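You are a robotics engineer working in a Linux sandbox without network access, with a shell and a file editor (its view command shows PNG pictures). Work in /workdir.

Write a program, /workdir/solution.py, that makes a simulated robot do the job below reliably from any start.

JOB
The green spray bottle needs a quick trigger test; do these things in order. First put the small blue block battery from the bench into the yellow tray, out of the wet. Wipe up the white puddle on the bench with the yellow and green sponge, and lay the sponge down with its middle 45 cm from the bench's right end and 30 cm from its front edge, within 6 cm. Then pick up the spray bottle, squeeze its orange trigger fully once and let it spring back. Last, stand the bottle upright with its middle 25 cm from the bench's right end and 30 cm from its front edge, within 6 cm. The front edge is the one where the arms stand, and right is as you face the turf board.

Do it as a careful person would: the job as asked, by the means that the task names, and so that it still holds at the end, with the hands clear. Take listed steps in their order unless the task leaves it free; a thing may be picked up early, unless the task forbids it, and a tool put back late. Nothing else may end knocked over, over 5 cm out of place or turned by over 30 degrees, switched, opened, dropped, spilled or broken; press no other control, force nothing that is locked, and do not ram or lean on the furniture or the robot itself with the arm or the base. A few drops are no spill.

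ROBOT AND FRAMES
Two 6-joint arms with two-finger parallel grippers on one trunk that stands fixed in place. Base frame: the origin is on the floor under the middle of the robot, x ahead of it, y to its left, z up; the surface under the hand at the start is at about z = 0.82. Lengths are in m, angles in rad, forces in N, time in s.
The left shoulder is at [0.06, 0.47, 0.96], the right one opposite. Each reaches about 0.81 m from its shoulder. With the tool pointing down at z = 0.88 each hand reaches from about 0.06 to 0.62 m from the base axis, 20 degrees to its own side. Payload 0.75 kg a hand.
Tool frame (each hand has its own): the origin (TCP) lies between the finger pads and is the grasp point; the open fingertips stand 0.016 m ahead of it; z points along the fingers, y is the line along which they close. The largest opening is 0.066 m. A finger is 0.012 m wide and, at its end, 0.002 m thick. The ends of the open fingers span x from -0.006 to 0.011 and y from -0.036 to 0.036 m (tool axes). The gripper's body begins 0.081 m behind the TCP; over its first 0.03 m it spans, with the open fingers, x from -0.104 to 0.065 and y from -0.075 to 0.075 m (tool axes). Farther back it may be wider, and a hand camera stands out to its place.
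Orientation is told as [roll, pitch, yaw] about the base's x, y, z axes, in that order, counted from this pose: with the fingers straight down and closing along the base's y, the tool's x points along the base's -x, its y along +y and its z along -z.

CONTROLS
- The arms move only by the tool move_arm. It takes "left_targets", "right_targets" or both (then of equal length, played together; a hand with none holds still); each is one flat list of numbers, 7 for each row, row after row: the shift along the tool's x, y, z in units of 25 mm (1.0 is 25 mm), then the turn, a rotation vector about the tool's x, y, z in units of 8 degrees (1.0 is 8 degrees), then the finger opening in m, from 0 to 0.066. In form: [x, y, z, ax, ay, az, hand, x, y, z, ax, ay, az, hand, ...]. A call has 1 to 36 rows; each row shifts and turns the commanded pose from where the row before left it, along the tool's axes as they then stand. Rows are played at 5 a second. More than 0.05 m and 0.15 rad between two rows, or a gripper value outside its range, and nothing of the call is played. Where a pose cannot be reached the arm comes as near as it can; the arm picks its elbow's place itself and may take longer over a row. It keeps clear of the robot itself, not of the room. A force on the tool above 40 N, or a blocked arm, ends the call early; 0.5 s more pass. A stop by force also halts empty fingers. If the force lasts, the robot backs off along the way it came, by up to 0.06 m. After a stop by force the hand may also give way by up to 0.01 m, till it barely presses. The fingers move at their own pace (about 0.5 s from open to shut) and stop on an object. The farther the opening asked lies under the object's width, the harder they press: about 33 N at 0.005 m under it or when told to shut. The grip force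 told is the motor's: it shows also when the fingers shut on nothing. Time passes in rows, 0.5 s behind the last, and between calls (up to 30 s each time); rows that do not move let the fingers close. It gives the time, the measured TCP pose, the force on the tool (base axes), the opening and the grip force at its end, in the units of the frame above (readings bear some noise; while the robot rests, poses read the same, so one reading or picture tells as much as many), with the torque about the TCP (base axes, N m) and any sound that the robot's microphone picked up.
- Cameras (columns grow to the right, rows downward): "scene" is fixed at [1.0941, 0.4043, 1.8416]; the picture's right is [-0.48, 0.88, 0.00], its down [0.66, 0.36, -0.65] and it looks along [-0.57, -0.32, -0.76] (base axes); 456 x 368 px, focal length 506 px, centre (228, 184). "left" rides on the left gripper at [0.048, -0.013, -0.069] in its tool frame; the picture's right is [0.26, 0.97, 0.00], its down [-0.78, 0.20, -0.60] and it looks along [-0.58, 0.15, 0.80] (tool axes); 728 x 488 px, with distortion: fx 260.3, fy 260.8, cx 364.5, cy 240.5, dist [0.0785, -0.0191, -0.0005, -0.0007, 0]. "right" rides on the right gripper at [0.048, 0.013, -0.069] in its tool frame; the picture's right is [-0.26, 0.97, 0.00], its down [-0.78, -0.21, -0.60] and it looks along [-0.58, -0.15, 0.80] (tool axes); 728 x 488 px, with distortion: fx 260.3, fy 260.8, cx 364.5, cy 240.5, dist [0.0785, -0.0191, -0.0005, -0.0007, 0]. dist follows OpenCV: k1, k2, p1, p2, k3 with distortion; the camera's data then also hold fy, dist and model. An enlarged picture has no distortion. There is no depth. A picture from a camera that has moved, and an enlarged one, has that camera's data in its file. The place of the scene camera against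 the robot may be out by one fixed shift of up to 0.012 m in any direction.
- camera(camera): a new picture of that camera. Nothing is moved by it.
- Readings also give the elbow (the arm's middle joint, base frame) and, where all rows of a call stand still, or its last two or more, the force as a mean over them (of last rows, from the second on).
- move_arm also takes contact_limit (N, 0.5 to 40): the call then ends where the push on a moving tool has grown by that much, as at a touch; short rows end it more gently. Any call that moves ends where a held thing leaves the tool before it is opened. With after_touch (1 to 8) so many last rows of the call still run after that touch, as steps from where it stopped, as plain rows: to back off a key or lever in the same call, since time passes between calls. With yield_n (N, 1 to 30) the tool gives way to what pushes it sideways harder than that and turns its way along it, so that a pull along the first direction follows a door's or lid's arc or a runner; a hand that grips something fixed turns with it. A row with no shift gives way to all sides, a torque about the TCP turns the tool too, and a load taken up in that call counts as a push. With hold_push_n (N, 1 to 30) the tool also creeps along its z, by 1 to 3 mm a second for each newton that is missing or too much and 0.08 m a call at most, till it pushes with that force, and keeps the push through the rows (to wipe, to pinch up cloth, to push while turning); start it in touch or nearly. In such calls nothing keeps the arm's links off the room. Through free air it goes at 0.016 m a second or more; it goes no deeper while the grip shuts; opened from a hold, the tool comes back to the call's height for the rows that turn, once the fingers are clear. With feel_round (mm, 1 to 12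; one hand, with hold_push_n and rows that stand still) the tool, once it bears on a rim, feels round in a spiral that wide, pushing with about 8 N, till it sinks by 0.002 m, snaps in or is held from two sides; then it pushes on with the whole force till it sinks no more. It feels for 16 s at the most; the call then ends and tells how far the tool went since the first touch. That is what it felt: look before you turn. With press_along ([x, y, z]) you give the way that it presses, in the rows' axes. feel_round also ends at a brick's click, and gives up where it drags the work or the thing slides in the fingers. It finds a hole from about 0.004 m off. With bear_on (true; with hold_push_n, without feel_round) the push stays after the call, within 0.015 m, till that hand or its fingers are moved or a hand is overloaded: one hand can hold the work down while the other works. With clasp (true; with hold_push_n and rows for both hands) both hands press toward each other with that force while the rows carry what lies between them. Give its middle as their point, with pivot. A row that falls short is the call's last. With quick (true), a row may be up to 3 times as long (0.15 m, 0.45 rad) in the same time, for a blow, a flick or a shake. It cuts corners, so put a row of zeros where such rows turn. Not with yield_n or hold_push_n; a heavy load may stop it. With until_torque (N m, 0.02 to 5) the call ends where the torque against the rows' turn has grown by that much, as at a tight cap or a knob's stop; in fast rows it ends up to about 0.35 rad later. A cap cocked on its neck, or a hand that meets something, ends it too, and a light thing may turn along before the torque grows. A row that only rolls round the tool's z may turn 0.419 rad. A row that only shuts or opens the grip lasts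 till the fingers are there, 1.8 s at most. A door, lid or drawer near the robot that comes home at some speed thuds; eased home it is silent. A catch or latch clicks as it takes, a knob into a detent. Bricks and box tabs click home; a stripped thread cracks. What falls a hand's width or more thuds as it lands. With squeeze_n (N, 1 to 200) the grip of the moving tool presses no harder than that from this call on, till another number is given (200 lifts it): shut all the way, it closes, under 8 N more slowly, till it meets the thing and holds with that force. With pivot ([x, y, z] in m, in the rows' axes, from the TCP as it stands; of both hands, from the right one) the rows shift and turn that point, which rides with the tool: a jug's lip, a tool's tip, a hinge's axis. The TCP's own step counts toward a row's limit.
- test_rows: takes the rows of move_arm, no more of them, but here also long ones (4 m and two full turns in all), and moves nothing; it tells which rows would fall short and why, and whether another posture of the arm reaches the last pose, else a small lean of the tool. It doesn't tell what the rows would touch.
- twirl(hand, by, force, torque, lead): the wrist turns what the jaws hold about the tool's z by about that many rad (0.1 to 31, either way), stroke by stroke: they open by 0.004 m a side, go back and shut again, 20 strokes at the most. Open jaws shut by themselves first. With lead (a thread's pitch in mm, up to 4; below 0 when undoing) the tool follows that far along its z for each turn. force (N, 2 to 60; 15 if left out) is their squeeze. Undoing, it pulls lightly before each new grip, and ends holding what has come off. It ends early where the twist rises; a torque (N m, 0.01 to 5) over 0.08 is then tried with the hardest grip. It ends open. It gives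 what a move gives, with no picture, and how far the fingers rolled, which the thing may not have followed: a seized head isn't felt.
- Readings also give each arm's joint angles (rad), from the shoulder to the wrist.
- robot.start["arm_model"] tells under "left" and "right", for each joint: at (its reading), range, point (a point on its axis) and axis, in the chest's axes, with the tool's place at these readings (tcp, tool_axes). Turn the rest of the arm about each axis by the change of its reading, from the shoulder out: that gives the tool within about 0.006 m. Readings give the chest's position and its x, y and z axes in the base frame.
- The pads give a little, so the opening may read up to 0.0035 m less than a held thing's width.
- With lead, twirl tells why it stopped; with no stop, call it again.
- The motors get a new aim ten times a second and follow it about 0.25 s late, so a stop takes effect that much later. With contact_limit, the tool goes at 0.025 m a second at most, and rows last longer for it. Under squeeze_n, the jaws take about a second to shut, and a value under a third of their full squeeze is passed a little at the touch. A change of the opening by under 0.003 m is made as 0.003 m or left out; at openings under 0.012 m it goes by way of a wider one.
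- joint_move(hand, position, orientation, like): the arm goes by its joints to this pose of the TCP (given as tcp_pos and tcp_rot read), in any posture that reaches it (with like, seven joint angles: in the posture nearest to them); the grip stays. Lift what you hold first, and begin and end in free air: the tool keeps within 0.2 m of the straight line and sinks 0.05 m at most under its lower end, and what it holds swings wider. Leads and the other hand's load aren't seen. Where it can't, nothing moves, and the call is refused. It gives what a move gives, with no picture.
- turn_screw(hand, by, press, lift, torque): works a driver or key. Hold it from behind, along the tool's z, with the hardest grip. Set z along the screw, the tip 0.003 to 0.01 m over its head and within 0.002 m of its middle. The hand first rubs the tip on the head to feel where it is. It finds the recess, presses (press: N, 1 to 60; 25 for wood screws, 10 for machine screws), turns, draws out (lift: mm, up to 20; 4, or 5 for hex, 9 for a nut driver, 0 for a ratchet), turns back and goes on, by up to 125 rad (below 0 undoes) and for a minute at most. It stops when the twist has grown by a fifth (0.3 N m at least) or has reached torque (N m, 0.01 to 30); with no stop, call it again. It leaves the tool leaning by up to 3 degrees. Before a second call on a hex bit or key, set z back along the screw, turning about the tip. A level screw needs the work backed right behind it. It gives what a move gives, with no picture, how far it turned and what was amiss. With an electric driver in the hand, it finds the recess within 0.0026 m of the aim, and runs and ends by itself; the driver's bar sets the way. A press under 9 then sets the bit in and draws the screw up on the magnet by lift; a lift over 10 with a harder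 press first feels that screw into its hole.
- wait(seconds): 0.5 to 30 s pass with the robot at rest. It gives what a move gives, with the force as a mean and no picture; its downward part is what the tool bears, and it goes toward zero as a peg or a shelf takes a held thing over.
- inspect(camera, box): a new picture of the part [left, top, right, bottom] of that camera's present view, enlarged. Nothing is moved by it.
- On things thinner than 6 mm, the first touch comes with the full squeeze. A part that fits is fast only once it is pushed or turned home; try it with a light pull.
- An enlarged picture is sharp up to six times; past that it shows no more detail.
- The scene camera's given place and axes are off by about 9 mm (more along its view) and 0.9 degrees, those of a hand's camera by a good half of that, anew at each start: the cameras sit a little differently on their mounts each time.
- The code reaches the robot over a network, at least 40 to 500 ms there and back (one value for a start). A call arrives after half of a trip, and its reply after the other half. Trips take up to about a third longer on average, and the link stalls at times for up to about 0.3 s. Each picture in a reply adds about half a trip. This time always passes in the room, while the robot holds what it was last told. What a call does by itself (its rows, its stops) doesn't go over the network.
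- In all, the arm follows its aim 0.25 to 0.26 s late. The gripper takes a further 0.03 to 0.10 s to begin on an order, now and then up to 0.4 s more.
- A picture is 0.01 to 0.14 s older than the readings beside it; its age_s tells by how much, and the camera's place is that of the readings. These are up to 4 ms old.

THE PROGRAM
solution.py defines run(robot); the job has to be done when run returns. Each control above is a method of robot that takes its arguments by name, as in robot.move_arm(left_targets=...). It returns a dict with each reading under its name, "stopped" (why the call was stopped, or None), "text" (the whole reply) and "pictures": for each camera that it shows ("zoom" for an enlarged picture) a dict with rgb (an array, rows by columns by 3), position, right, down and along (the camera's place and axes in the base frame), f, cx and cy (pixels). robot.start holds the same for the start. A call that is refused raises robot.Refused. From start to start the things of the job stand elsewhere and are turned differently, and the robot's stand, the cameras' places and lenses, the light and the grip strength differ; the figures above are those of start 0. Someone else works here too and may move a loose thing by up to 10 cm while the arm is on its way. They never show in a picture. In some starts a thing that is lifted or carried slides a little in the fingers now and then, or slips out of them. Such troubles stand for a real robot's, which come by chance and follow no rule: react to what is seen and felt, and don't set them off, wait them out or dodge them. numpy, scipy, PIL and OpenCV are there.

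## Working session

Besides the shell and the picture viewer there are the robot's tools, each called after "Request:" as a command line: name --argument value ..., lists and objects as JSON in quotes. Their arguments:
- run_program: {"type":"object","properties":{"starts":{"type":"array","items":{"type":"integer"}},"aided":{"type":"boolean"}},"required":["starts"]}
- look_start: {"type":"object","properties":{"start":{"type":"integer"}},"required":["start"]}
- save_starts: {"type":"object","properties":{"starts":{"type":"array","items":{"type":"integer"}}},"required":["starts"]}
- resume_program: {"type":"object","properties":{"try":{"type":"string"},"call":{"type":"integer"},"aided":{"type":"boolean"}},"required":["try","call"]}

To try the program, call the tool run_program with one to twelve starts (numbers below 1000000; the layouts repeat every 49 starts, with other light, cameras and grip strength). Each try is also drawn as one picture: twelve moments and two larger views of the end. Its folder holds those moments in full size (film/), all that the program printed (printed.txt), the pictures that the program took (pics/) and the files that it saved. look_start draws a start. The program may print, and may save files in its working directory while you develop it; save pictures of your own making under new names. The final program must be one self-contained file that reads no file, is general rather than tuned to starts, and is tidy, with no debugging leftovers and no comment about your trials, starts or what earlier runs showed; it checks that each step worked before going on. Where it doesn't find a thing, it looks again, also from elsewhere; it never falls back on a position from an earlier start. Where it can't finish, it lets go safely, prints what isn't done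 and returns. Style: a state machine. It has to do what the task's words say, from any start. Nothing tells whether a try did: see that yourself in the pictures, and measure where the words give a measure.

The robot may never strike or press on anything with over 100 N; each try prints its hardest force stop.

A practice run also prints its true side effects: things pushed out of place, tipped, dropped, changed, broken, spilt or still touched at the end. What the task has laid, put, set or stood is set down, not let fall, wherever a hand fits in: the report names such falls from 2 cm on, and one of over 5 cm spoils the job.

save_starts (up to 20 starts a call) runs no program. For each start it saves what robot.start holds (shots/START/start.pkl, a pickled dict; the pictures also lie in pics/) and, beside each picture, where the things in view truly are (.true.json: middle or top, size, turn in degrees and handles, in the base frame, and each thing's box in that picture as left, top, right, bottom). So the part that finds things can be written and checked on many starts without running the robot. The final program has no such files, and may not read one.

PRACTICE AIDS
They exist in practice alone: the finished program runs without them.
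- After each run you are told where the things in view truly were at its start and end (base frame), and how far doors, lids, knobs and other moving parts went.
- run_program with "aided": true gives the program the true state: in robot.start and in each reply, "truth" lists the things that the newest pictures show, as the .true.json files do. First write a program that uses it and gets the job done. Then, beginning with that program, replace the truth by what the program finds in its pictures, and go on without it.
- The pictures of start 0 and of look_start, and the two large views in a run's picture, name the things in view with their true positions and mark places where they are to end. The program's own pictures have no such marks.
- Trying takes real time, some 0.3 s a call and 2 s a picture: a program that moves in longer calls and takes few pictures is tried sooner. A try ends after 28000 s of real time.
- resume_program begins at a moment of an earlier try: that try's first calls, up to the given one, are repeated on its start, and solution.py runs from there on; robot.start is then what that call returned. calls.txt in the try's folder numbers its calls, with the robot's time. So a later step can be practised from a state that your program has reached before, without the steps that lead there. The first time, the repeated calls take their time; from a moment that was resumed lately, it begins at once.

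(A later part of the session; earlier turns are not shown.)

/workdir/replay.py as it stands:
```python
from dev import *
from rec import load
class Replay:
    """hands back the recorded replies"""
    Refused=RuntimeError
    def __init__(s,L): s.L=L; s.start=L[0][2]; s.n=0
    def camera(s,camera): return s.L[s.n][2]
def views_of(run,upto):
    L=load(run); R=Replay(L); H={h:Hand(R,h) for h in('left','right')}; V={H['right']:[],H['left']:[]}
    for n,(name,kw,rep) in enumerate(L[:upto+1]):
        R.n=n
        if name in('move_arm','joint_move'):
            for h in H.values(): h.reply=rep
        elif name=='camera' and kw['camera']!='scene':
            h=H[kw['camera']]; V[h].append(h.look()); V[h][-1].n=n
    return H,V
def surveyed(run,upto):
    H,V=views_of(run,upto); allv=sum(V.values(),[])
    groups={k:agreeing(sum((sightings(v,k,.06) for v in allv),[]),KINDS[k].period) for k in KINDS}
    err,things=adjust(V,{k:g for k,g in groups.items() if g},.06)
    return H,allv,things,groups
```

Request:
run_program --starts '[145,146,138,154,155,156,157,158,159,160,161,162]'

```text
start 145: the program ran to its end; ended at 329 s after 201 calls; force stops 0; side effects: none; picture: runs/025_start145/film.png
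truly, at the start (base frame, m): block battery middle [0.648, 0.097, 0.828], turned 34.0 degrees; samples tray middle [0.573, 0.227, 0.84], turned -90.0 degrees; sponge middle [0.405, 0.284, 0.836]; bench top top [0.665, 0.37, 0.82], turned -90.0 degrees; small spray bottle trigger middle [0.493, -0.186, 1.0], turned to -0.0 degrees (shut 0.0, open 20.0); small spray bottle middle [0.504, -0.215, 0.932], turned -69.0 degrees; barbed tee middle [0.55, 0.199, 0.831], turned -90.0 degrees; barbed elbow middle [0.55, 0.265, 0.831], turned -90.0 degrees; barbed end stop middle [0.603, 0.188, 0.831], turned -100.0 degrees; barbed joiner middle [0.605, 0.257, 0.831], turned -82.0 degrees; pipe offcut middle [0.451, 0.45, 0.828], turned -90.0 degrees
truly, at the end (base frame, m): block battery middle [0.571, 0.251, 0.831], turned 36.0 degrees; samples tray middle [0.573, 0.239, 0.84], turned -86.0 degrees; sponge middle [0.581, 0.024, 0.836]; bench top top [0.665, 0.37, 0.82], turned -90.0 degrees; small spray bottle trigger middle [0.621, -0.127, 1.0], turned to -0.0 degrees (shut 0.0, open 20.0); small spray bottle middle [0.595, -0.143, 0.932], turned -149.0 degrees; pipe offcut middle [0.451, 0.45, 0.828], turned -90.0 degrees; barbed elbow middle [0.548, 0.275, 0.831], turned -87.0 degrees; barbed tee middle [0.552, 0.209, 0.831], turned -87.0 degrees
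truly, parts that move: small spray bottle trigger turns from 0 (shut) to 20 (open) degrees: -0 at the start, -0 to 20 on the way, -0 at the end; sprinkler riser with the green nozzle slides from 0 (shut) to 45 (open) mm: -0 at the start, -0 to -0 on the way, -0 at the end; sprinkler riser with the brown nozzle slides from 0 (shut) to 80 (open) mm: -0 at the start, -0 to -0 on the way, -0 at the end; blue tap lever turns from 0 (shut) to 90 (open) degrees: 0 at the start, 0 to 0 on the way, 0 at the end; drip line bleed lever turns from 0 (shut) to 90 (open) degrees: 0 at the start, 0 to 0 on the way, 0 at the end

start 146: the program ran to its end; ended at 277 s after 171 calls; force stops 0; side effects: none; picture: runs/025_start146/film.png
truly, at the start (base frame, m): block battery middle [0.622, 0.226, 0.828], turned -6.0 degrees; samples tray middle [0.518, 0.398, 0.84], turned -141.0 degrees; sponge middle [0.322, 0.229, 0.836]; bench top top [0.615, 0.42, 0.82], turned -90.0 degrees; small spray bottle trigger middle [0.427, -0.131, 1.0], turned to -0.0 degrees (shut 0.0, open 20.0); small spray bottle middle [0.431, -0.101, 0.932], turned 82.0 degrees; barbed end stop middle [0.506, 0.351, 0.831], turned -151.0 degrees; barbed tee middle [0.482, 0.398, 0.831], turned -141.0 degrees; pipe offcut middle [0.4, 0.5, 0.828], turned -90.0 degrees; barbed joiner middle [0.561, 0.392, 0.831], turned -133.0 degrees; barbed elbow middle [0.533, 0.439, 0.831], turned -141.0 degrees
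truly, at the end (base frame, m): block battery middle [0.528, 0.409, 0.831], turned -65.0 degrees; samples tray middle [0.519, 0.398, 0.84], turned -141.0 degrees; sponge middle [0.546, 0.097, 0.836]; bench top top [0.615, 0.42, 0.82], turned -90.0 degrees; small spray bottle trigger middle [0.509, -0.13, 1.0], turned to -0.0 degrees (shut 0.0, open 20.0); small spray bottle middle [0.536, -0.115, 0.932], turned 28.0 degrees; pipe offcut middle [0.4, 0.5, 0.828], turned -90.0 degrees; barbed tee middle [0.482, 0.398, 0.831], turned -141.0 degrees; barbed end stop middle [0.507, 0.35, 0.831], turned -151.0 degrees; barbed elbow middle [0.534, 0.439, 0.831], turned -141.0 degrees; barbed joiner middle [0.562, 0.391, 0.831], turned -133.0 degrees
truly, parts that move: small spray bottle trigger turns from 0 (shut) to 20 (open) degrees: -0 at the start, -0 to 20 on the way, -0 at the end; sprinkler riser with the green nozzle slides from 0 (shut) to 45 (open) mm: -0 at the start, -0 to -0 on the way, -0 at the end; sprinkler riser with the brown nozzle slides from 0 (shut) to 80 (open) mm: -0 at the start, -0 to -0 on the way, -0 at the end
pick_sponge: a finger has come down on the sponge

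start 138: the program ran to its end; ended at 258 s after 154 calls; force stops 0; side effects: none; picture: runs/025_start138/film.png
truly, at the start (base frame, m): block battery middle [0.63, 0.123, 0.828], turned -41.0 degrees; samples tray middle [0.565, 0.366, 0.84], turned 76.0 degrees; sponge middle [0.435, 0.182, 0.836]; bench top top [0.615, 0.42, 0.82], turned -90.0 degrees; small spray bottle trigger middle [0.323, -0.112, 1.0], turned to -0.0 degrees (shut 0.0, open 20.0); small spray bottle middle [0.294, -0.102, 0.933], turned 165.0 degrees; barbed joiner middle [0.527, 0.345, 0.831], turned 84.0 degrees; barbed elbow middle [0.578, 0.324, 0.831], turned 76.0 degrees; barbed end stop middle [0.546, 0.411, 0.831], turned 66.0 degrees; pipe offcut middle [0.412, 0.5, 0.828], turned -90.0 degrees; filter head middle [0.732, -0.08, 0.917], turned -90.0 degrees; barbed tee middle [0.594, 0.388, 0.831], turned 76.0 degrees; sprinkler cap with the brown nozzle middle [0.737, 0.015, 0.946], turned -90.0 degrees; filter bowl middle [0.732, -0.08, 0.861], turned -90.0 degrees; sprinkler riser with the brown nozzle middle [0.737, 0.015, 0.9], slid to -0.0 (shut 0.0, open 0.08); catch cup middle [0.727, 0.19, 0.868], turned -90.0 degrees
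truly, at the end (base frame, m): block battery middle [0.571, 0.353, 0.831], turned -16.0 degrees; samples tray middle [0.566, 0.366, 0.84], turned 76.0 degrees; sponge middle [0.54, 0.096, 0.836]; bench top top [0.615, 0.42, 0.82], turned -90.0 degrees; small spray bottle trigger middle [0.587, -0.09, 1.0], turned to -0.0 degrees (shut 0.0, open 20.0); small spray bottle middle [0.561, -0.106, 0.932], turned -150.0 degrees; pipe offcut middle [0.412, 0.5, 0.828], turned -90.0 degrees; barbed joiner middle [0.528, 0.345, 0.831], turned 84.0 degrees; barbed end stop middle [0.547, 0.411, 0.831], turned 66.0 degrees; measuring jug middle [0.36, 0.735, 0.892], turned -90.0 degrees; barbed elbow middle [0.579, 0.324, 0.831], turned 79.0 degrees; barbed tee middle [0.595, 0.388, 0.831], turned 69.0 degrees
truly, parts that move: small spray bottle trigger turns from 0 (shut) to 20 (open) degrees: -0 at the start, -0 to 20 on the way, -0 at the end; sprinkler riser with the brown nozzle slides from 0 (shut) to 80 (open) mm: -0 at the start, -0 to -0 on the way, -0 at the end; sprinkler riser with the green nozzle slides from 0 (shut) to 45 (open) mm: -0 at the start, -0 to -0 on the way, -0 at the end

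start 154: the program ran to its end; ended at 273 s after 153 calls; force stops 0; side effects: none; picture: runs/025_start154/film.png
truly, at the start (base frame, m): block battery middle [0.602, -0.022, 0.828], turned 36.0 degrees; samples tray middle [0.589, 0.371, 0.84], turned 49.0 degrees; sponge middle [0.371, 0.198, 0.836]; bench top top [0.665, 0.37, 0.82], turned -90.0 degrees; small spray bottle trigger middle [0.37, -0.22, 1.0], turned to -0.0 degrees (shut 0.0, open 20.0); small spray bottle middle [0.382, -0.192, 0.932], turned 67.0 degrees; filter head middle [0.75, -0.13, 0.917], turned -90.0 degrees; sprinkler cap with the brown nozzle middle [0.755, -0.035, 0.946], turned -90.0 degrees
truly, at the end (base frame, m): block battery middle [0.59, 0.366, 0.831], turned 80.0 degrees; samples tray middle [0.592, 0.371, 0.84], turned 48.0 degrees; sponge middle [0.592, 0.045, 0.836]; bench top top [0.665, 0.37, 0.82], turned -90.0 degrees; small spray bottle trigger middle [0.541, -0.186, 1.0], turned to -0.0 degrees (shut 0.0, open 20.0); small spray bottle middle [0.567, -0.17, 0.932], turned 30.0 degrees; pipe offcut middle [0.43, 0.45, 0.828], turned -90.0 degrees; barbed joiner middle [0.548, 0.369, 0.831], turned 56.0 degrees; measuring jug middle [0.41, 0.685, 0.892], turned -90.0 degrees; barbed elbow middle [0.584, 0.327, 0.831], turned 48.0 degrees; barbed end stop middle [0.596, 0.419, 0.831], turned 38.0 degrees
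truly, parts that move: small spray bottle trigger turns from 0 (shut) to 20 (open) degrees: -0 at the start, -0 to 20 on the way, -0 at the end; sprinkler riser with the brown nozzle slides from 0 (shut) to 80 (open) mm: -0 at the start, -0 to -0 on the way, -0 at the end; sprinkler riser with the green nozzle slides from 0 (shut) to 45 (open) mm: -0 at the start, -0 to -0 on the way, -0 at the end; drip line bleed lever turns from 0 (shut) to 90 (open) degrees: 0 at the start, 0 to 0 on the way, 0 at the end

start 155: the program ran to its end; ended at 239 s after 154 calls; force stops 0; side effects: none; picture: runs/025_start155/film.png
truly, at the start (base frame, m): block battery middle [0.454, 0.185, 0.828], turned -30.0 degrees; samples tray middle [0.437, 0.318, 0.84], turned -175.0 degrees; sponge middle [0.339, 0.115, 0.836]; bench top top [0.565, 0.37, 0.82], turned -90.0 degrees; small spray bottle trigger middle [0.286, -0.261, 1.0], turned to -0.0 degrees (shut 0.0, open 20.0); small spray bottle middle [0.258, -0.25, 0.932], turned 159.0 degrees; barbed end stop middle [0.401, 0.285, 0.831], turned 175.0 degrees; barbed joiner middle [0.47, 0.289, 0.831], turned -167.0 degrees; barbed tee middle [0.407, 0.338, 0.831], turned -175.0 degrees; barbed elbow middle [0.473, 0.344, 0.831], turned -175.0 degrees; pipe offcut middle [0.362, 0.45, 0.828], turned -90.0 degrees; filter head middle [0.682, -0.13, 0.917], turned -90.0 degrees; sprinkler cap with the brown nozzle middle [0.687, -0.035, 0.946], turned -90.0 degrees; sprinkler riser with the brown nozzle middle [0.687, -0.035, 0.9], slid to -0.0 (shut 0.0, open 0.08); filter bowl middle [0.682, -0.13, 0.861], turned -90.0 degrees; tall pop-up sprinkler middle [0.687, -0.035, 0.88], turned -90.0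 degrees
truly, at the end (base frame, m): block battery middle [0.451, 0.323, 0.831], turned 35.0 degrees; samples tray middle [0.44, 0.317, 0.84], turned -175.0 degrees; sponge middle [0.497, 0.05, 0.836]; bench top top [0.565, 0.37, 0.82], turned -90.0 degrees; small spray bottle trigger middle [0.523, -0.137, 1.0], turned to -0.0 degrees (shut 0.0, open 20.0); small spray bottle middle [0.496, -0.152, 0.932], turned -151.0 degrees; pipe offcut middle [0.362, 0.45, 0.828], turned -90.0 degrees; barbed tee middle [0.41, 0.337, 0.831], turned -174.0 degrees; barbed end stop middle [0.404, 0.284, 0.831], turned 175.0 degrees; barbed elbow middle [0.475, 0.343, 0.831], turned -175.0 degrees; barbed joiner middle [0.472, 0.288, 0.831], turned -167.0 degrees
truly, parts that move: small spray bottle trigger turns from 0 (shut) to 20 (open) degrees: -0 at the start, -0 to 20 on the way, -0 at the end; sprinkler riser with the brown nozzle slides from 0 (shut) to 80 (open) mm: -0 at the start, -0 to -0 on the way, -0 at the end; sprinkler riser with the green nozzle slides from 0 (shut) to 45 (open) mm: -0 at the start, -0 to -0 on the way, -0 at the end; drip line bleed lever turns from 0 (shut) to 90 (open) degrees: 0 at the start, 0 to 0 on the way, 0 at the end; blue tap lever turns from 0 (shut) to 90 (open) degrees: 0 at the start, 0 to 0 on the way, 0 at the end; drip line diaphragm stem slides from 0 (shut) to 6 (open) mm: -0 at the start, -0 to -0 on the way, -0 at the end

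start 156: the program ran to its end; ended at 301 s after 178 calls; force stops 0; side effects: none; picture: runs/025_start156/film.png
truly, at the start (base frame, m): block battery middle [0.493, 0.141, 0.828], turned 177.0 degrees; samples tray middle [0.546, 0.303, 0.84], turned -170.0 degrees; sponge middle [0.368, 0.266, 0.836]; bench top top [0.615, 0.42, 0.82], turned -90.0 degrees; small spray bottle trigger middle [0.355, -0.156, 1.0], turned to -0.0 degrees (shut 0.0, open 20.0); small spray bottle middle [0.35, -0.125, 0.932], turned 98.0 degrees; barbed tee middle [0.515, 0.321, 0.831], turned -170.0 degrees; barbed end stop middle [0.513, 0.267, 0.831], turned 180.0 degrees; barbed joiner middle [0.581, 0.277, 0.831], turned -162.0 degrees; barbed elbow middle [0.579, 0.332, 0.831], turned -170.0 degrees; pipe offcut middle [0.414, 0.5, 0.828], turned -90.0 degrees; filter head middle [0.734, -0.08, 0.917], turned -90.0 degrees; catch cup middle [0.739, 0.29, 0.868], turned -90.0 degrees; catch cup middle [0.734, 0.39, 0.868], turned -90.0 degrees; catch cup middle [0.729, 0.19, 0.868], turned -90.0 degrees; sprinkler cap with the brown nozzle middle [0.739, 0.015, 0.946], turned -90.0 degrees
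truly, at the end (base frame, m): block battery middle [0.554, 0.306, 0.831], turned -34.0 degrees; samples tray middle [0.546, 0.303, 0.84], turned -170.0 degrees; sponge middle [0.541, 0.093, 0.836]; bench top top [0.615, 0.42, 0.82], turned -90.0 degrees; small spray bottle trigger middle [0.573, -0.09, 1.0], turned to -0.0 degrees (shut 0.0, open 20.0); small spray bottle middle [0.546, -0.106, 0.932], turned -150.0 degrees; pipe offcut middle [0.414, 0.5, 0.828], turned -90.0 degrees; barbed tee middle [0.516, 0.321, 0.831], turned -170.0 degrees; barbed end stop middle [0.513, 0.267, 0.831], turned 180.0 degrees; barbed elbow middle [0.58, 0.332, 0.831], turned -170.0 degrees; barbed joiner middle [0.582, 0.276, 0.831], turned -162.0 degrees
truly, parts that move: small spray bottle trigger turns from 0 (shut) to 20 (open) degrees: -0 at the start, -0 to 20 on the way, -0 at the end; sprinkler riser with the brown nozzle slides from 0 (shut) to 80 (open) mm: -0 at the start, -0 to -0 on the way, -0 at the end; sprinkler riser with the green nozzle slides from 0 (shut) to 45 (open) mm: -0 at the start, -0 to -0 on the way, -0 at the end; drip line bleed lever turns from 0 (shut) to 90 (open) degrees: 0 at the start, 0 to 0 on the way, 0 at the end
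squeeze_trigger: the bottle has slid down in the fingers
put_by: the bottle has left the fingers

start 157: the program ran to its end; ended at 376 s after 184 calls; force stops 0; side effects: none; picture: runs/025_start157/film.png
truly, at the start (base frame, m): block battery middle [0.577, -0.03, 0.828], turned 111.0 degrees; samples tray middle [0.59, 0.343, 0.84], turned 81.0 degrees; sponge middle [0.438, 0.277, 0.836]; bench top top [0.615, 0.37, 0.82], turned -90.0 degrees; small spray bottle trigger middle [0.386, -0.262, 1.0], turned to -0.0 degrees (shut 0.0, open 20.0); small spray bottle middle [0.417, -0.262, 0.932], turned 0.0 degrees; barbed joiner middle [0.554, 0.319, 0.831], turned 89.0 degrees; pipe offcut middle [0.418, 0.45, 0.828], turned -90.0 degrees; barbed elbow middle [0.606, 0.302, 0.831], turned 81.0 degrees; barbed end stop middle [0.567, 0.386, 0.831], turned 71.0 degrees; filter head middle [0.738, -0.13, 0.917], turned -90.0 degrees; barbed tee middle [0.617, 0.367, 0.831], turned 81.0 degrees; sprinkler cap with the brown nozzle middle [0.743, -0.035, 0.946], turned -90.0 degrees; sprinkler riser with the brown nozzle middle [0.743, -0.035, 0.9], slid to -0.0 (shut 0.0, open 0.08); filter bowl middle [0.738, -0.13, 0.861], turned -90.0 degrees
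truly, at the end (base frame, m): block battery middle [0.594, 0.336, 0.831], turned -83.0 degrees; samples tray middle [0.591, 0.342, 0.84], turned 81.0 degrees; sponge middle [0.546, 0.056, 0.836]; bench top top [0.615, 0.37, 0.82], turned -90.0 degrees; small spray bottle trigger middle [0.49, -0.184, 1.0], turned to -0.0 degrees (shut 0.0, open 20.0); small spray bottle middle [0.516, -0.169, 0.932], turned 31.0 degrees; pipe offcut middle [0.418, 0.45, 0.828], turned -90.0 degrees; measuring jug middle [0.36, 0.685, 0.892], turned -90.0 degrees; barbed joiner middle [0.554, 0.318, 0.831], turned 89.0 degrees; barbed end stop middle [0.568, 0.385, 0.831], turned 71.0 degrees
truly, parts that move: small spray bottle trigger turns from 0 (shut) to 20 (open) degrees: -0 at the start, -0 to 20 on the way, -0 at the end; sprinkler riser with the brown nozzle slides from 0 (shut) to 80 (open) mm: -0 at the start, -0 to -0 on the way, -0 at the end; sprinkler riser with the green nozzle slides from 0 (shut) to 45 (open) mm: -0 at the start, -0 to -0 on the way, -0 at the end; station one bleed lever turns from 0 (shut) to 90 (open) degrees: 0 at the start, 0 to 0 on the way, 0 at the end; blue tap lever turns from 0 (shut) to 90 (open) degrees: 0 at the start, 0 to 0 on the way, 0 at the end; drip line bleed lever turns from 0 (shut) to 90 (open) degrees: 0 at the start, 0 to 0 on the way, 0 at the end

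start 158: the program ran to its end; ended at 462 s after 296 calls; force stops 0; side effects: none; picture: runs/025_start158/film.png
truly, at the start (base frame, m): block battery middle [0.61, 0.119, 0.828], turned -144.0 degrees; samples tray middle [0.557, 0.285, 0.84], turned -40.0 degrees; sponge middle [0.283, 0.164, 0.836]; bench top top [0.615, 0.37, 0.82], turned -90.0 degrees; small spray bottle trigger middle [0.29, -0.117, 1.0], turned to -0.0 degrees (shut 0.0, open 20.0); small spray bottle middle [0.288, -0.086, 0.932], turned 93.0 degrees; barbed elbow middle [0.513, 0.292, 0.831], turned -40.0 degrees; barbed tee middle [0.564, 0.249, 0.831], turned -40.0 degrees; barbed joiner middle [0.554, 0.329, 0.831], turned -32.0 degrees; pipe offcut middle [0.393, 0.45, 0.828], turned -90.0 degrees; barbed end stop middle [0.606, 0.283, 0.831], turned -50.0 degrees; sprinkler cap with the brown nozzle middle [0.718, -0.035, 0.946], turned -90.0 degrees; filter head middle [0.713, -0.13, 0.917], turned -90.0 degrees; sprinkler riser with the brown nozzle middle [0.718, -0.035, 0.9], slid to -0.0 (shut 0.0, open 0.08); tall pop-up sprinkler middle [0.718, -0.035, 0.88], turned -90.0 degrees; catch cup middle [0.708, 0.14, 0.868], turned -90.0 degrees
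truly, at the end (base frame, m): block battery middle [0.55, 0.294, 0.831], turned -38.0 degrees; samples tray middle [0.559, 0.284, 0.84], turned -40.0 degrees; sponge middle [0.551, 0.073, 0.836]; bench top top [0.615, 0.37, 0.82], turned -90.0 degrees; small spray bottle trigger middle [0.483, -0.185, 1.0], turned to -0.0 degrees (shut 0.0, open 20.0); small spray bottle middle [0.51, -0.169, 0.932], turned 31.0 degrees; pipe offcut middle [0.393, 0.45, 0.828], turned -90.0 degrees; measuring jug middle [0.36, 0.685, 0.892], turned -90.0 degrees; barbed elbow middle [0.516, 0.29, 0.831], turned -40.0 degrees; barbed joiner middle [0.557, 0.328, 0.831], turned -31.0 degrees; barbed tee middle [0.566, 0.248, 0.831], turned -40.0 degrees
truly, parts that move: small spray bottle trigger turns from 0 (shut) to 20 (open) degrees: -0 at the start, -0 to 20 on the way, -0 at the end; sprinkler riser with the brown nozzle slides from 0 (shut) to 80 (open) mm: -0 at the start, -0 to -0 on the way, -0 at the end; sprinkler riser with the green nozzle slides from 0 (shut) to 45 (open) mm: -0 at the start, -0 to -0 on the way, -0 at the end; drip line bleed lever turns from 0 (shut) to 90 (open) degrees: 0 at the start, 0 to 0 on the way, 0 at the end
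pick_sponge: the sponge has left the fingers
wipe: no way was found to wipe the puddle

start 159: the program ran to its end; ended at 264 s after 148 calls; force stops 0; side effects: none; picture: runs/025_start159/film.png
truly, at the start (base frame, m): block battery middle [0.552, 0.005, 0.828], turned 11.0 degrees; samples tray middle [0.465, 0.371, 0.84], turned 12.0 degrees; sponge middle [0.372, 0.214, 0.836]; small spray bottle trigger middle [0.271, -0.042, 1.0], turned to -0.0 degrees (shut 0.0, open 20.0); small spray bottle middle [0.282, -0.07, 0.932], turned -69.0 degrees; barbed elbow middle [0.433, 0.341, 0.831], turned 12.0 degrees; filter head middle [0.677, -0.08, 0.917], turned -90.0 degrees; sprinkler cap with the brown nozzle middle [0.682, 0.015, 0.946], turned -90.0 degrees; sprinkler riser with the brown nozzle middle [0.682, 0.015, 0.9], slid to -0.0 (shut 0.0, open 0.08); barbed joiner middle [0.429, 0.396, 0.831], turned 20.0 degrees; filter bowl middle [0.677, -0.08, 0.861], turned -90.0 degrees; barbed tee middle [0.497, 0.354, 0.831], turned 12.0 degrees; tall pop-up sprinkler middle [0.682, 0.015, 0.88], turned -90.0 degrees; sprinkler cap with the green nozzle middle [0.687, 0.085, 0.911], turned -90.0 degrees; sprinkler riser with the green nozzle middle [0.687, 0.085, 0.882], slid to -0.0 (shut 0.0, open 0.045); barbed end stop middle [0.497, 0.408, 0.831], turned 2.0 degrees
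truly, at the end (base frame, m): block battery middle [0.456, 0.366, 0.831], turned 42.0 degrees; samples tray middle [0.467, 0.37, 0.84], turned 12.0 degrees; sponge middle [0.486, 0.091, 0.836]; bench top top [0.565, 0.42, 0.82], turned -90.0 degrees; small spray bottle trigger middle [0.514, -0.079, 1.0], turned to -0.0 degrees (shut 0.0, open 20.0); small spray bottle middle [0.492, -0.1, 0.932], turned -135.0 degrees; pipe offcut middle [0.357, 0.5, 0.828], turned -90.0 degrees; barbed joiner middle [0.431, 0.395, 0.831], turned 20.0 degrees; barbed elbow middle [0.435, 0.339, 0.831], turned 12.0 degrees; barbed end stop middle [0.499, 0.407, 0.831], turned 2.0 degrees; barbed tee middle [0.5, 0.353, 0.831], turned 12.0 degrees
truly, parts that move: small spray bottle trigger turns from 0 (shut) to 20 (open) degrees: -0 at the start, -0 to 20 on the way, -0 at the end; sprinkler riser with the brown nozzle slides from 0 (shut) to 80 (open) mm: -0 at the start, -0 to -0 on the way, -0 at the end; sprinkler riser with the green nozzle slides from 0 (shut) to 45 (open) mm: -0 at the start, -0 to -0 on the way, -0 at the end; blue tap lever turns from 0 (shut) to 90 (open) degrees: 0 at the start, 0 to 0 on the way, 0 at the end

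start 160: the program ran to its end; ended at 336 s after 198 calls; force stops 0; side effects: none; picture: runs/025_start160/film.png
truly, at the start (base frame, m): block battery middle [0.597, -0.063, 0.828], turned 52.0 degrees; samples tray middle [0.507, 0.232, 0.84], turned 178.0 degrees; sponge middle [0.293, 0.121, 0.836]; bench top top [0.615, 0.27, 0.82], turned -90.0 degrees; small spray bottle trigger middle [0.35, -0.194, 1.0], turned to -0.0 degrees (shut 0.0, open 20.0); small spray bottle middle [0.37, -0.217, 0.932], turned -48.0 degrees; barbed end stop middle [0.467, 0.204, 0.831], turned 168.0 degrees; barbed tee middle [0.48, 0.256, 0.831], turned 178.0 degrees; barbed joiner middle [0.536, 0.199, 0.831], turned -174.0 degrees; pipe offcut middle [0.38, 0.35, 0.828], turned -90.0 degrees; barbed elbow middle [0.546, 0.254, 0.831], turned 178.0 degrees; catch cup middle [0.695, 0.04, 0.868], turned -90.0 degrees; catch cup middle [0.705, 0.14, 0.868], turned -90.0 degrees; sprinkler cap with the brown nozzle middle [0.705, -0.135, 0.946], turned -90.0 degrees; catch cup middle [0.7, 0.24, 0.868], turned -90.0 degrees; sprinkler cap with the green nozzle middle [0.71, -0.065, 0.911], turned -90.0 degrees
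truly, at the end (base frame, m): block battery middle [0.516, 0.233, 0.831], turned 13.0 degrees; samples tray middle [0.508, 0.231, 0.84], turned 178.0 degrees; sponge middle [0.532, -0.033, 0.836]; bench top top [0.615, 0.27, 0.82], turned -90.0 degrees; small spray bottle trigger middle [0.57, -0.231, 1.0], turned to -0.0 degrees (shut 0.0, open 20.0); small spray bottle middle [0.544, -0.247, 0.932], turned -149.0 degrees; pipe offcut middle [0.38, 0.35, 0.828], turned -90.0 degrees; measuring jug middle [0.36, 0.585, 0.892], turned -90.0 degrees; barbed tee middle [0.481, 0.255, 0.831], turned 178.0 degrees; barbed end stop middle [0.468, 0.203, 0.831], turned 168.0 degrees; barbed elbow middle [0.547, 0.253, 0.831], turned 178.0 degrees; barbed joiner middle [0.537, 0.198, 0.831], turned -174.0 degrees; insulating tape middle [0.545, 0.585, 0.829], turned -90.0 degrees
truly, parts that move: small spray bottle trigger turns from 0 (shut) to 20 (open) degrees: -0 at the start, -0 to 20 on the way, -0 at the end; sprinkler riser with the brown nozzle slides from 0 (shut) to 80 (open) mm: -0 at the start, -0 to -0 on the way, -0 at the end; sprinkler riser with the green nozzle slides from 0 (shut) to 45 (open) mm: -0 at the start, -0 to -0 on the way, -0 at the end

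start 161: the program ran to its end; ended at 487 s after 242 calls; force stops 0; side effects: none; picture: runs/025_start161/film.png
truly, at the start (base frame, m): block battery middle [0.657, -0.1, 0.828], turned -92.0 degrees; samples tray middle [0.535, 0.265, 0.84], turned 38.0 degrees; sponge middle [0.315, 0.126, 0.836]; bench top top [0.615, 0.27, 0.82], turned -90.0 degrees; small spray bottle trigger middle [0.26, -0.244, 1.0], turned to -0.0 degrees (shut 0.0, open 20.0); small spray bottle middle [0.29, -0.246, 0.932], turned -3.0 degrees; barbed elbow middle [0.519, 0.224, 0.831], turned 38.0 degrees; barbed joiner middle [0.492, 0.272, 0.831], turned 46.0 degrees; pipe offcut middle [0.412, 0.35, 0.828], turned -90.0 degrees; barbed tee middle [0.571, 0.264, 0.831], turned 38.0 degrees; filter head middle [0.732, -0.23, 0.917], turned -90.0 degrees; barbed end stop middle [0.548, 0.312, 0.831], turned 28.0 degrees; sprinkler cap with the brown nozzle middle [0.737, -0.135, 0.946], turned -90.0 degrees
truly, at the end (base frame, m): block battery middle [0.535, 0.262, 0.831], turned 53.0 degrees; samples tray middle [0.54, 0.268, 0.84], turned 38.0 degrees; sponge middle [0.527, -0.03, 0.836]; bench top top [0.615, 0.27, 0.82], turned -90.0 degrees; small spray bottle trigger middle [0.572, -0.232, 1.0], turned to -0.0 degrees (shut 0.0, open 20.0); small spray bottle middle [0.546, -0.248, 0.932], turned -148.0 degrees; pipe offcut middle [0.412, 0.35, 0.828], turned -90.0 degrees; barbed joiner middle [0.496, 0.273, 0.831], turned 46.0 degrees; barbed end stop middle [0.553, 0.315, 0.831], turned 27.0 degrees; barbed elbow middle [0.523, 0.225, 0.831], turned 38.0 degrees; insulating tape middle [0.545, 0.585, 0.829], turned -90.0 degrees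; barbed tee middle [0.575, 0.265, 0.831], turned 38.0 degrees
truly, parts that move: small spray bottle trigger turns from 0 (shut) to 20 (open) degrees: -0 at the start, -0 to 20 on the way, -0 at the end; sprinkler riser with the brown nozzle slides from 0 (shut) to 80 (open) mm: -0 at the start, -0 to -0 on the way, -0 at the end; sprinkler riser with the green nozzle slides from 0 (shut) to 45 (open) mm: -0 at the start, -0 to -0 on the way, -0 at the end; drip line bleed lever turns from 0 (shut) to 90 (open) degrees: 0 at the start, 0 to 0 on the way, 0 at the end
pick_battery: the right arm stopped in row 6 (right hand): the held thing left the tool; the commanded pose is now the measured one
pick_battery: the battery has left the fingers

start 162: the program ran to its end; ended at 296 s after 154 calls; force stops 0; side effects: none; picture: runs/025_start162/film.png
truly, at the start (base frame, m): block battery middle [0.491, 0.142, 0.828], turned 107.0 degrees; samples tray middle [0.565, 0.272, 0.84], turned 0.0 degrees; sponge middle [0.321, 0.173, 0.836]; bench top top [0.615, 0.37, 0.82], turned -90.0 degrees; small spray bottle trigger middle [0.418, -0.169, 1.0], turned to -0.0 degrees (shut 0.0, open 20.0); small spray bottle middle [0.436, -0.194, 0.932], turned -54.0 degrees; barbed elbow middle [0.527, 0.249, 0.831], turned 0.0 degrees; barbed joiner middle [0.535, 0.304, 0.831], turned 8.0 degrees; barbed tee middle [0.593, 0.249, 0.831], turned 0.0 degrees; barbed end stop middle [0.604, 0.302, 0.831], turned -10.0 degrees; pipe offcut middle [0.397, 0.45, 0.828], turned -90.0 degrees; filter head middle [0.717, -0.13, 0.917], turned -90.0 degrees; sprinkler cap with the brown nozzle middle [0.722, -0.035, 0.946], turned -90.0 degrees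; catch cup middle [0.712, 0.14, 0.868], turned -90.0 degrees; sprinkler cap with the green nozzle middle [0.727, 0.035, 0.911], turned -90.0 degrees; filter bowl middle [0.717, -0.13, 0.861], turned -90.0 degrees
truly, at the end (base frame, m): block battery middle [0.56, 0.269, 0.831], turned 89.0 degrees; samples tray middle [0.567, 0.271, 0.84], turned 0.0 degrees; sponge middle [0.535, 0.045, 0.836]; bench top top [0.615, 0.37, 0.82], turned -90.0 degrees; small spray bottle trigger middle [0.556, -0.122, 1.0], turned to -0.0 degrees (shut 0.0, open 20.0); small spray bottle middle [0.53, -0.138, 0.932], turned -148.0 degrees; pipe offcut middle [0.397, 0.45, 0.828], turned -90.0 degrees; barbed joiner middle [0.537, 0.303, 0.831], turned 8.0 degrees; barbed elbow middle [0.53, 0.248, 0.831], turned 0.0 degrees; barbed end stop middle [0.606, 0.301, 0.831], turned -10.0 degrees
truly, parts that move: small spray bottle trigger turns from 0 (shut) to 20 (open) degrees: -0 at the start, -0 to 20 on the way, -0 at the end; sprinkler riser with the brown nozzle slides from 0 (shut) to 80 (open) mm: -0 at the start, -0 to -0 on the way, -0 at the end; sprinkler riser with the green nozzle slides from 0 (shut) to 45 (open) mm: -0 at the start, -0 to -0 on the way, -0 at the end; drip line bleed lever turns from 0 (shut) to 90 (open) degrees: 0 at the start, 0 to 0 on the way, 0 at the end
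```

```bash
cd /workdir; n=$(grep -n "SETBACK" runs/025_start156/log.txt | head -1 | cut -d: -f1); sed -n "$((n-8)),$((n+12))p" runs/025_start156/log.txt | grep -v camera | cut -c1-150; for s in 158 145; do echo == $s; grep -E "^(survey|SETBACK|.* plan|still|locate tray)" runs/025_start$s/log.txt | cut -c1-200 | head -22; done; python3 t38.py 025 | cut -c5-
```

```text
  #103 180.9 r 3  [0.3485, -0.1156, 1.0226] F [-5.4, -5.5, -8.6] w 0.066 0.1 
  #104 182.6 r 3  [0.3484, -0.1154, 1.023] F [-1.8, -0.8, -2.0] w 0.024 32.7 
  #105 184.6 r 6  [0.3487, -0.1168, 1.0455] F [-8.0, -10.2, -14.9] w 0.024 32.9 
in hand bottle 0.652 [-0.3  0.5 -1.4] [-0.053 -0.16   0.463]
  #107 188.8 r 15  [0.3386, -0.146, 1.0539] F [-0.5, 2.2, 15.5] w 0.024 32.6 
in hand bottle 0.896 [ 4.1  0.8 31.1] [ 1.1 -2.4 -0.4]
SETBACK squeeze_trigger the bottle has slid down in the fingers
  #109 190.7 r 3  [0.3302, -0.1685, 1.0604] F [14.0, 15.7, 6.9] w 0.024 0.0 
SETBACK put_by the bottle has left the fingers
  #110 192.4 r 3  [0.329, -0.1708, 1.0634] F [13.4, 15.5, 8.3] w 0.066 0.0 
  #111 194.8 r 8  [0.2726, -0.3963, 1.1131] F [8.0, 2.7, 8.9] w 0.066 0.1 
  #112 196.5 r 5  [0.2399, -0.3371, 1.095] F [-6.8, -6.0, -10.5] w 0.066 0.1 
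  #114 199.5 r 8  [0.419, -0.2202, 1.1248] F [-14.3, -9.6, -12.6] w 0.066 0.1 
  #116 201.7 r 5  [0.3004, -0.1459, 1.1207] F [10.2, 13.1, 7.1] w 0.066 0.0 
  #118 205.0 r 9  [0.272, -0.3974, 1.1111] F [8.7, 4.6, 6.9] w 0.066 0.0 
  #119 207.1 l 7  [0.2604, 0.2038, 1.0913] F [-7.3, 9.5, -8.7] w 0.066 0.0 
== 158
survey {'battery': [0.614, 0.122, 126.589], 'tray': [0.566, 0.29, 139.308], 'sponge': [0.293, 0.162, 141.357], 'bottle': [0.29, -0.079, -87.497]} [3, 2, 2, 2] 0.242 -0.398 (698, [0.385, 0.003]) [[-0.0
locate tray [0.555 0.279] moved [-11.3 -10.5] -2.5 score 10.4 err [-1.3 -1.   3.9] [-5.4  3.  -0.1]
battery plan left 52.0 az180 ln35
tray plan 22.3 [0.012 0.002 0.026] az-89 ln35
locate tray [0.567 0.265] moved [ 12.6 -14.6] -0.406 score 7.8 err [-1.3 -1.  -9.5] [-4.6  3.5 -0.1]
locate tray [0.564 0.27 ] moved [-3.9  5.6] -1.1 score 7.1 err [-1.3 -1.  -9.5] [-3.7  3.9 -0.1]
locate tray [0.56  0.278] moved [-3.2  7.7] 1.7 score 9.6 err [-1.3 -1.   3.5] [-5.1  2.5 -0.1]
sponge plan 12.0 az180 ln30
SETBACK pick_sponge the sponge has left the fingers
survey {'tray': [0.567, 0.294, 142.514], 'sponge': [0.3, 0.173, -30.435], 'bottle': [0.309, -0.079, -90.319]} [2, 2, 1] 0.242 -0.398 (698, [0.385, 0.003]) [[-0.0017, -3.5, -4.8, 0.3, True], [0.003, -3
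sponge plan 28.1 az-0 ln35
wipe plan 19.9 -70.0 [[0.467, 0.033], [0.357, -0.007], [0.374, -0.021], [0.393, -0.02], [0.407, -0.007], [0.416, 0.014], [0.395, 0.024], [0.376, 0.029], [0.36, 0.015], [0.357, -0.007], [0.416, 0.014]]
still wet 57
SETBACK wipe no way was found to wipe the puddle
survey {'tray': [0.562, 0.286, 140.78], 'sponge': [0.553, 0.071, 138.952], 'bottle': [0.297, -0.081, -84.04]} [2, 3, 2] 0.242 -0.398 (57, [0.361, -0.023]) [[-0.005, -3.5, -4.0, 0.4, True], [0.0055, -4
sponge plan 53.8 az180 ln40
sponge plan 53.8 az180 ln40
wipe plan 22.6 100.0 [[0.419, -0.012], [0.357, -0.023], [0.358, -0.026], [0.363, -0.035], [0.373, -0.031], [0.365, -0.022], [0.363, -0.019], [0.359, -0.011], [0.351, -0.016], [0.357, -0.023], [0.365, 
still wet 14
wipe plan 14.8 110.0 [[0.403, 0.023], [0.344, 0.001], [0.346, -0.001], [0.349, -0.001], [0.351, 0.001], [0.352, 0.004], [0.349, 0.006], [0.346, 0.007], [0.344, 0.004], [0.344, 0.001], [0.352, 0.004]]
still wet 9
wipe plan 14.9 110.0 [[0.403, 0.023], [0.344, 0.001], [0.346, -0.001], [0.349, -0.001], [0.351, 0.001], [0.351, 0.004], [0.349, 0.006], [0.346, 0.006], [0.344, 0.004], [0.344, 0.001], [0.351, 0.004]]
== 145
survey {'battery': [0.653, 0.089, 124.794], 'tray': [0.574, 0.223, 90.347], 'sponge': [0.41, 0.287, 10.985], 'bottle': [0.508, -0.227, 110.273]} [3, 2, 2, 3] 0.29 -0.406 (742, [0.431, -0.002]) [[0.003
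locate tray [0.577 0.234] moved [ 2.9 10.9] -0.78 score 6.7 err [ 0.2 -0.6  5.4] [ 0.4 -4.7 -1.2]
bottle plan 46.8 az-8 ln40
survey {'battery': [0.654, 0.091, 121.389], 'tray': [0.578, 0.224, 88.948], 'sponge': [0.411, 0.286, -170.087], 'bottle': [0.444, -0.286, 30.254]} [4, 3, 2, 2] 0.29 -0.406 (742, [0.431, -0.002]) [[0.0
survey {'battery': [0.654, 0.09, 122.564], 'tray': [0.577, 0.222, 89.494], 'sponge': [0.414, 0.288, 9.905], 'bottle': [0.444, -0.287, 30.272]} [4, 3, 1, 2] 0.29 -0.406 (742, [0.431, -0.002]) [[0.0033,
battery plan left 155.1 az180 ln40
tray plan 30.5 [ 0.011 -0.001  0.027] az-149 ln30
locate tray [0.58 0.24] moved [ 2.4 17.3] 2.4 score 6.9 err [ 2.6 -0.8  7.1] [ 2.1 -4.7 -1.9]
locate tray [0.573 0.24 ] moved [-6.2  0.3] -0.251 score 7.6 err [ 2.6 -0.8  3.5] [ 1.3 -3.7 -1.9]
locate tray [0.578 0.244] moved [4.6 3.6] 0.805 score 5.9 err [ 2.6 -0.8  5.9] [ 0.5 -4.4 -1.9]
sponge plan 17.2 az-0 ln40
wipe plan 0.004 -50.0 [[0.499, 0.055], [0.406, -0.023], [0.429, -0.03], [0.449, -0.022], [0.453, -0.004], [0.457, 0.02], [0.434, 0.022], [0.414, 0.019], [0.406, 0.0], [0.406, -0.023], [0.457, 0.02]]
still wet 0
bottle plan 9.2 az-0 ln40
survey {'tray': [0.576, 0.235, 92.24], 'sponge': [0.58, 0.02, 145.33], 'bottle': [0.584, -0.151, 30.07]} [3, 3, 4] 0.29 -0.406 (742, [0.431, -0.002]) [[0.0007, -1.7, -3.4, -0.4, True], [0.0086, -1.8, 
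start138 s0.62 off [ 0.5 -1.6 -3.8] rot [ 0.4 -0.1 -0.2] w0.0451 True shut [-7. -1.  1.]
start145 s0.59 off [-1.1 -0.8  4.2] rot [-0.  -0.1 -0.2] w0.0473 True shut [-5. -1.  0.]
start146 s0.61 off [ 0.2 -0.7  0.4] rot [ 0.1 -0.3  0.1] w0.0466 True shut [-4. -1. -0.]
start154 s0.70 off [-1.6 -0.8 -2.7] rot [ 0.2 -0.1 -0.2] w0.0464 True shut [-4. -2. -0.]
start155 s0.63 off [-3.  -1.5 -1.9] rot [ 0.3 -0.3 -0.1] w0.0460 True shut [-3. -1. -0.]
start156 s0.61 off [-0.7 -0.1 -0.2] rot [ 0.3 -0.   0.1] w0.0456 True shut [-6. -1.  1.]
start157 s0.69 off [ 1.1 -0.2  2.5] rot [ 0.1 -0.4 -0.1] w0.0473 True shut [-5. -1. -0.]
start158 s0.65 off [ 0.8 -0.9 -2.1] rot [ 0.2 -0.2  0.1] w0.0442 True shut [-3. -2.  0.]
start159 s0.59 off [-0.5 -1.2  1. ] rot [-0.2 -0.1 -0.7] w0.0472 True shut [-5. -1. -1.]
start160 s0.71 off [ 1.4 -1.   4.3] rot [-0.2 -0.  -0.1] w0.0487 True shut [-5. -1.  1.]
start161 s0.62 off [ 1.  -0.6  7.6] rot [-0.5 -0.1  0.2] w0.0496 True shut [-6. -1.  1.]
start162 s0.62 off [ 0.5 -0.9  0.1] rot [ 0.4 -0.4  0.1] w0.0455 True shut [-7. -1.  1.]
```

```bash
cd /workdir; ls; wc -l src/*; cat build.sh
```

```text
body.py
body_bottle.py
body_far.py
body_sponge.py
body_x.py
build.sh
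dev.py
e1.py
e2.py
e3.py
e4.py
e5.py
e6.py
ed.py
harness.py
lagdata.npy
lagseq.pkl
lib0.py
m2.py
mont.py
old
pics
pics.py
puddles.pkl
rec.py
replay.py
runs
shots
sm.sh
sol.py
solution.py
src
start0
t1.py
t10.py
t11.py
t12.py
t13.py
t14.py
t15.py
t16.py
t17.py
t18.py
t19.py
t2.py
t20.py
t21.py
t22.py
t23.py
t24.py
t25.py
t26.py
t27.py
t28.py
t29.py
t3.py
t30.py
t31.py
t32.py
t33.py
t34.py
t35.py
t36.py
t37.py
t38.py
t39.py
t4.py
t40.py
t5.py
t6.py
t7.py
t8.py
t9.py
tab.py
v
  146 src/10_geometry.py
   50 src/20_shapes.py
  388 src/30_vision.py
  244 src/40_arm.py
  128 src/50_plan.py
   98 src/55_bench.py
  226 src/57_grasps.py
  500 src/60_job.py
 1780 total
#!/bin/sh
cd /workdir; cat src/*.py > sol.py; cat sol.py harness.py > solution.py
```

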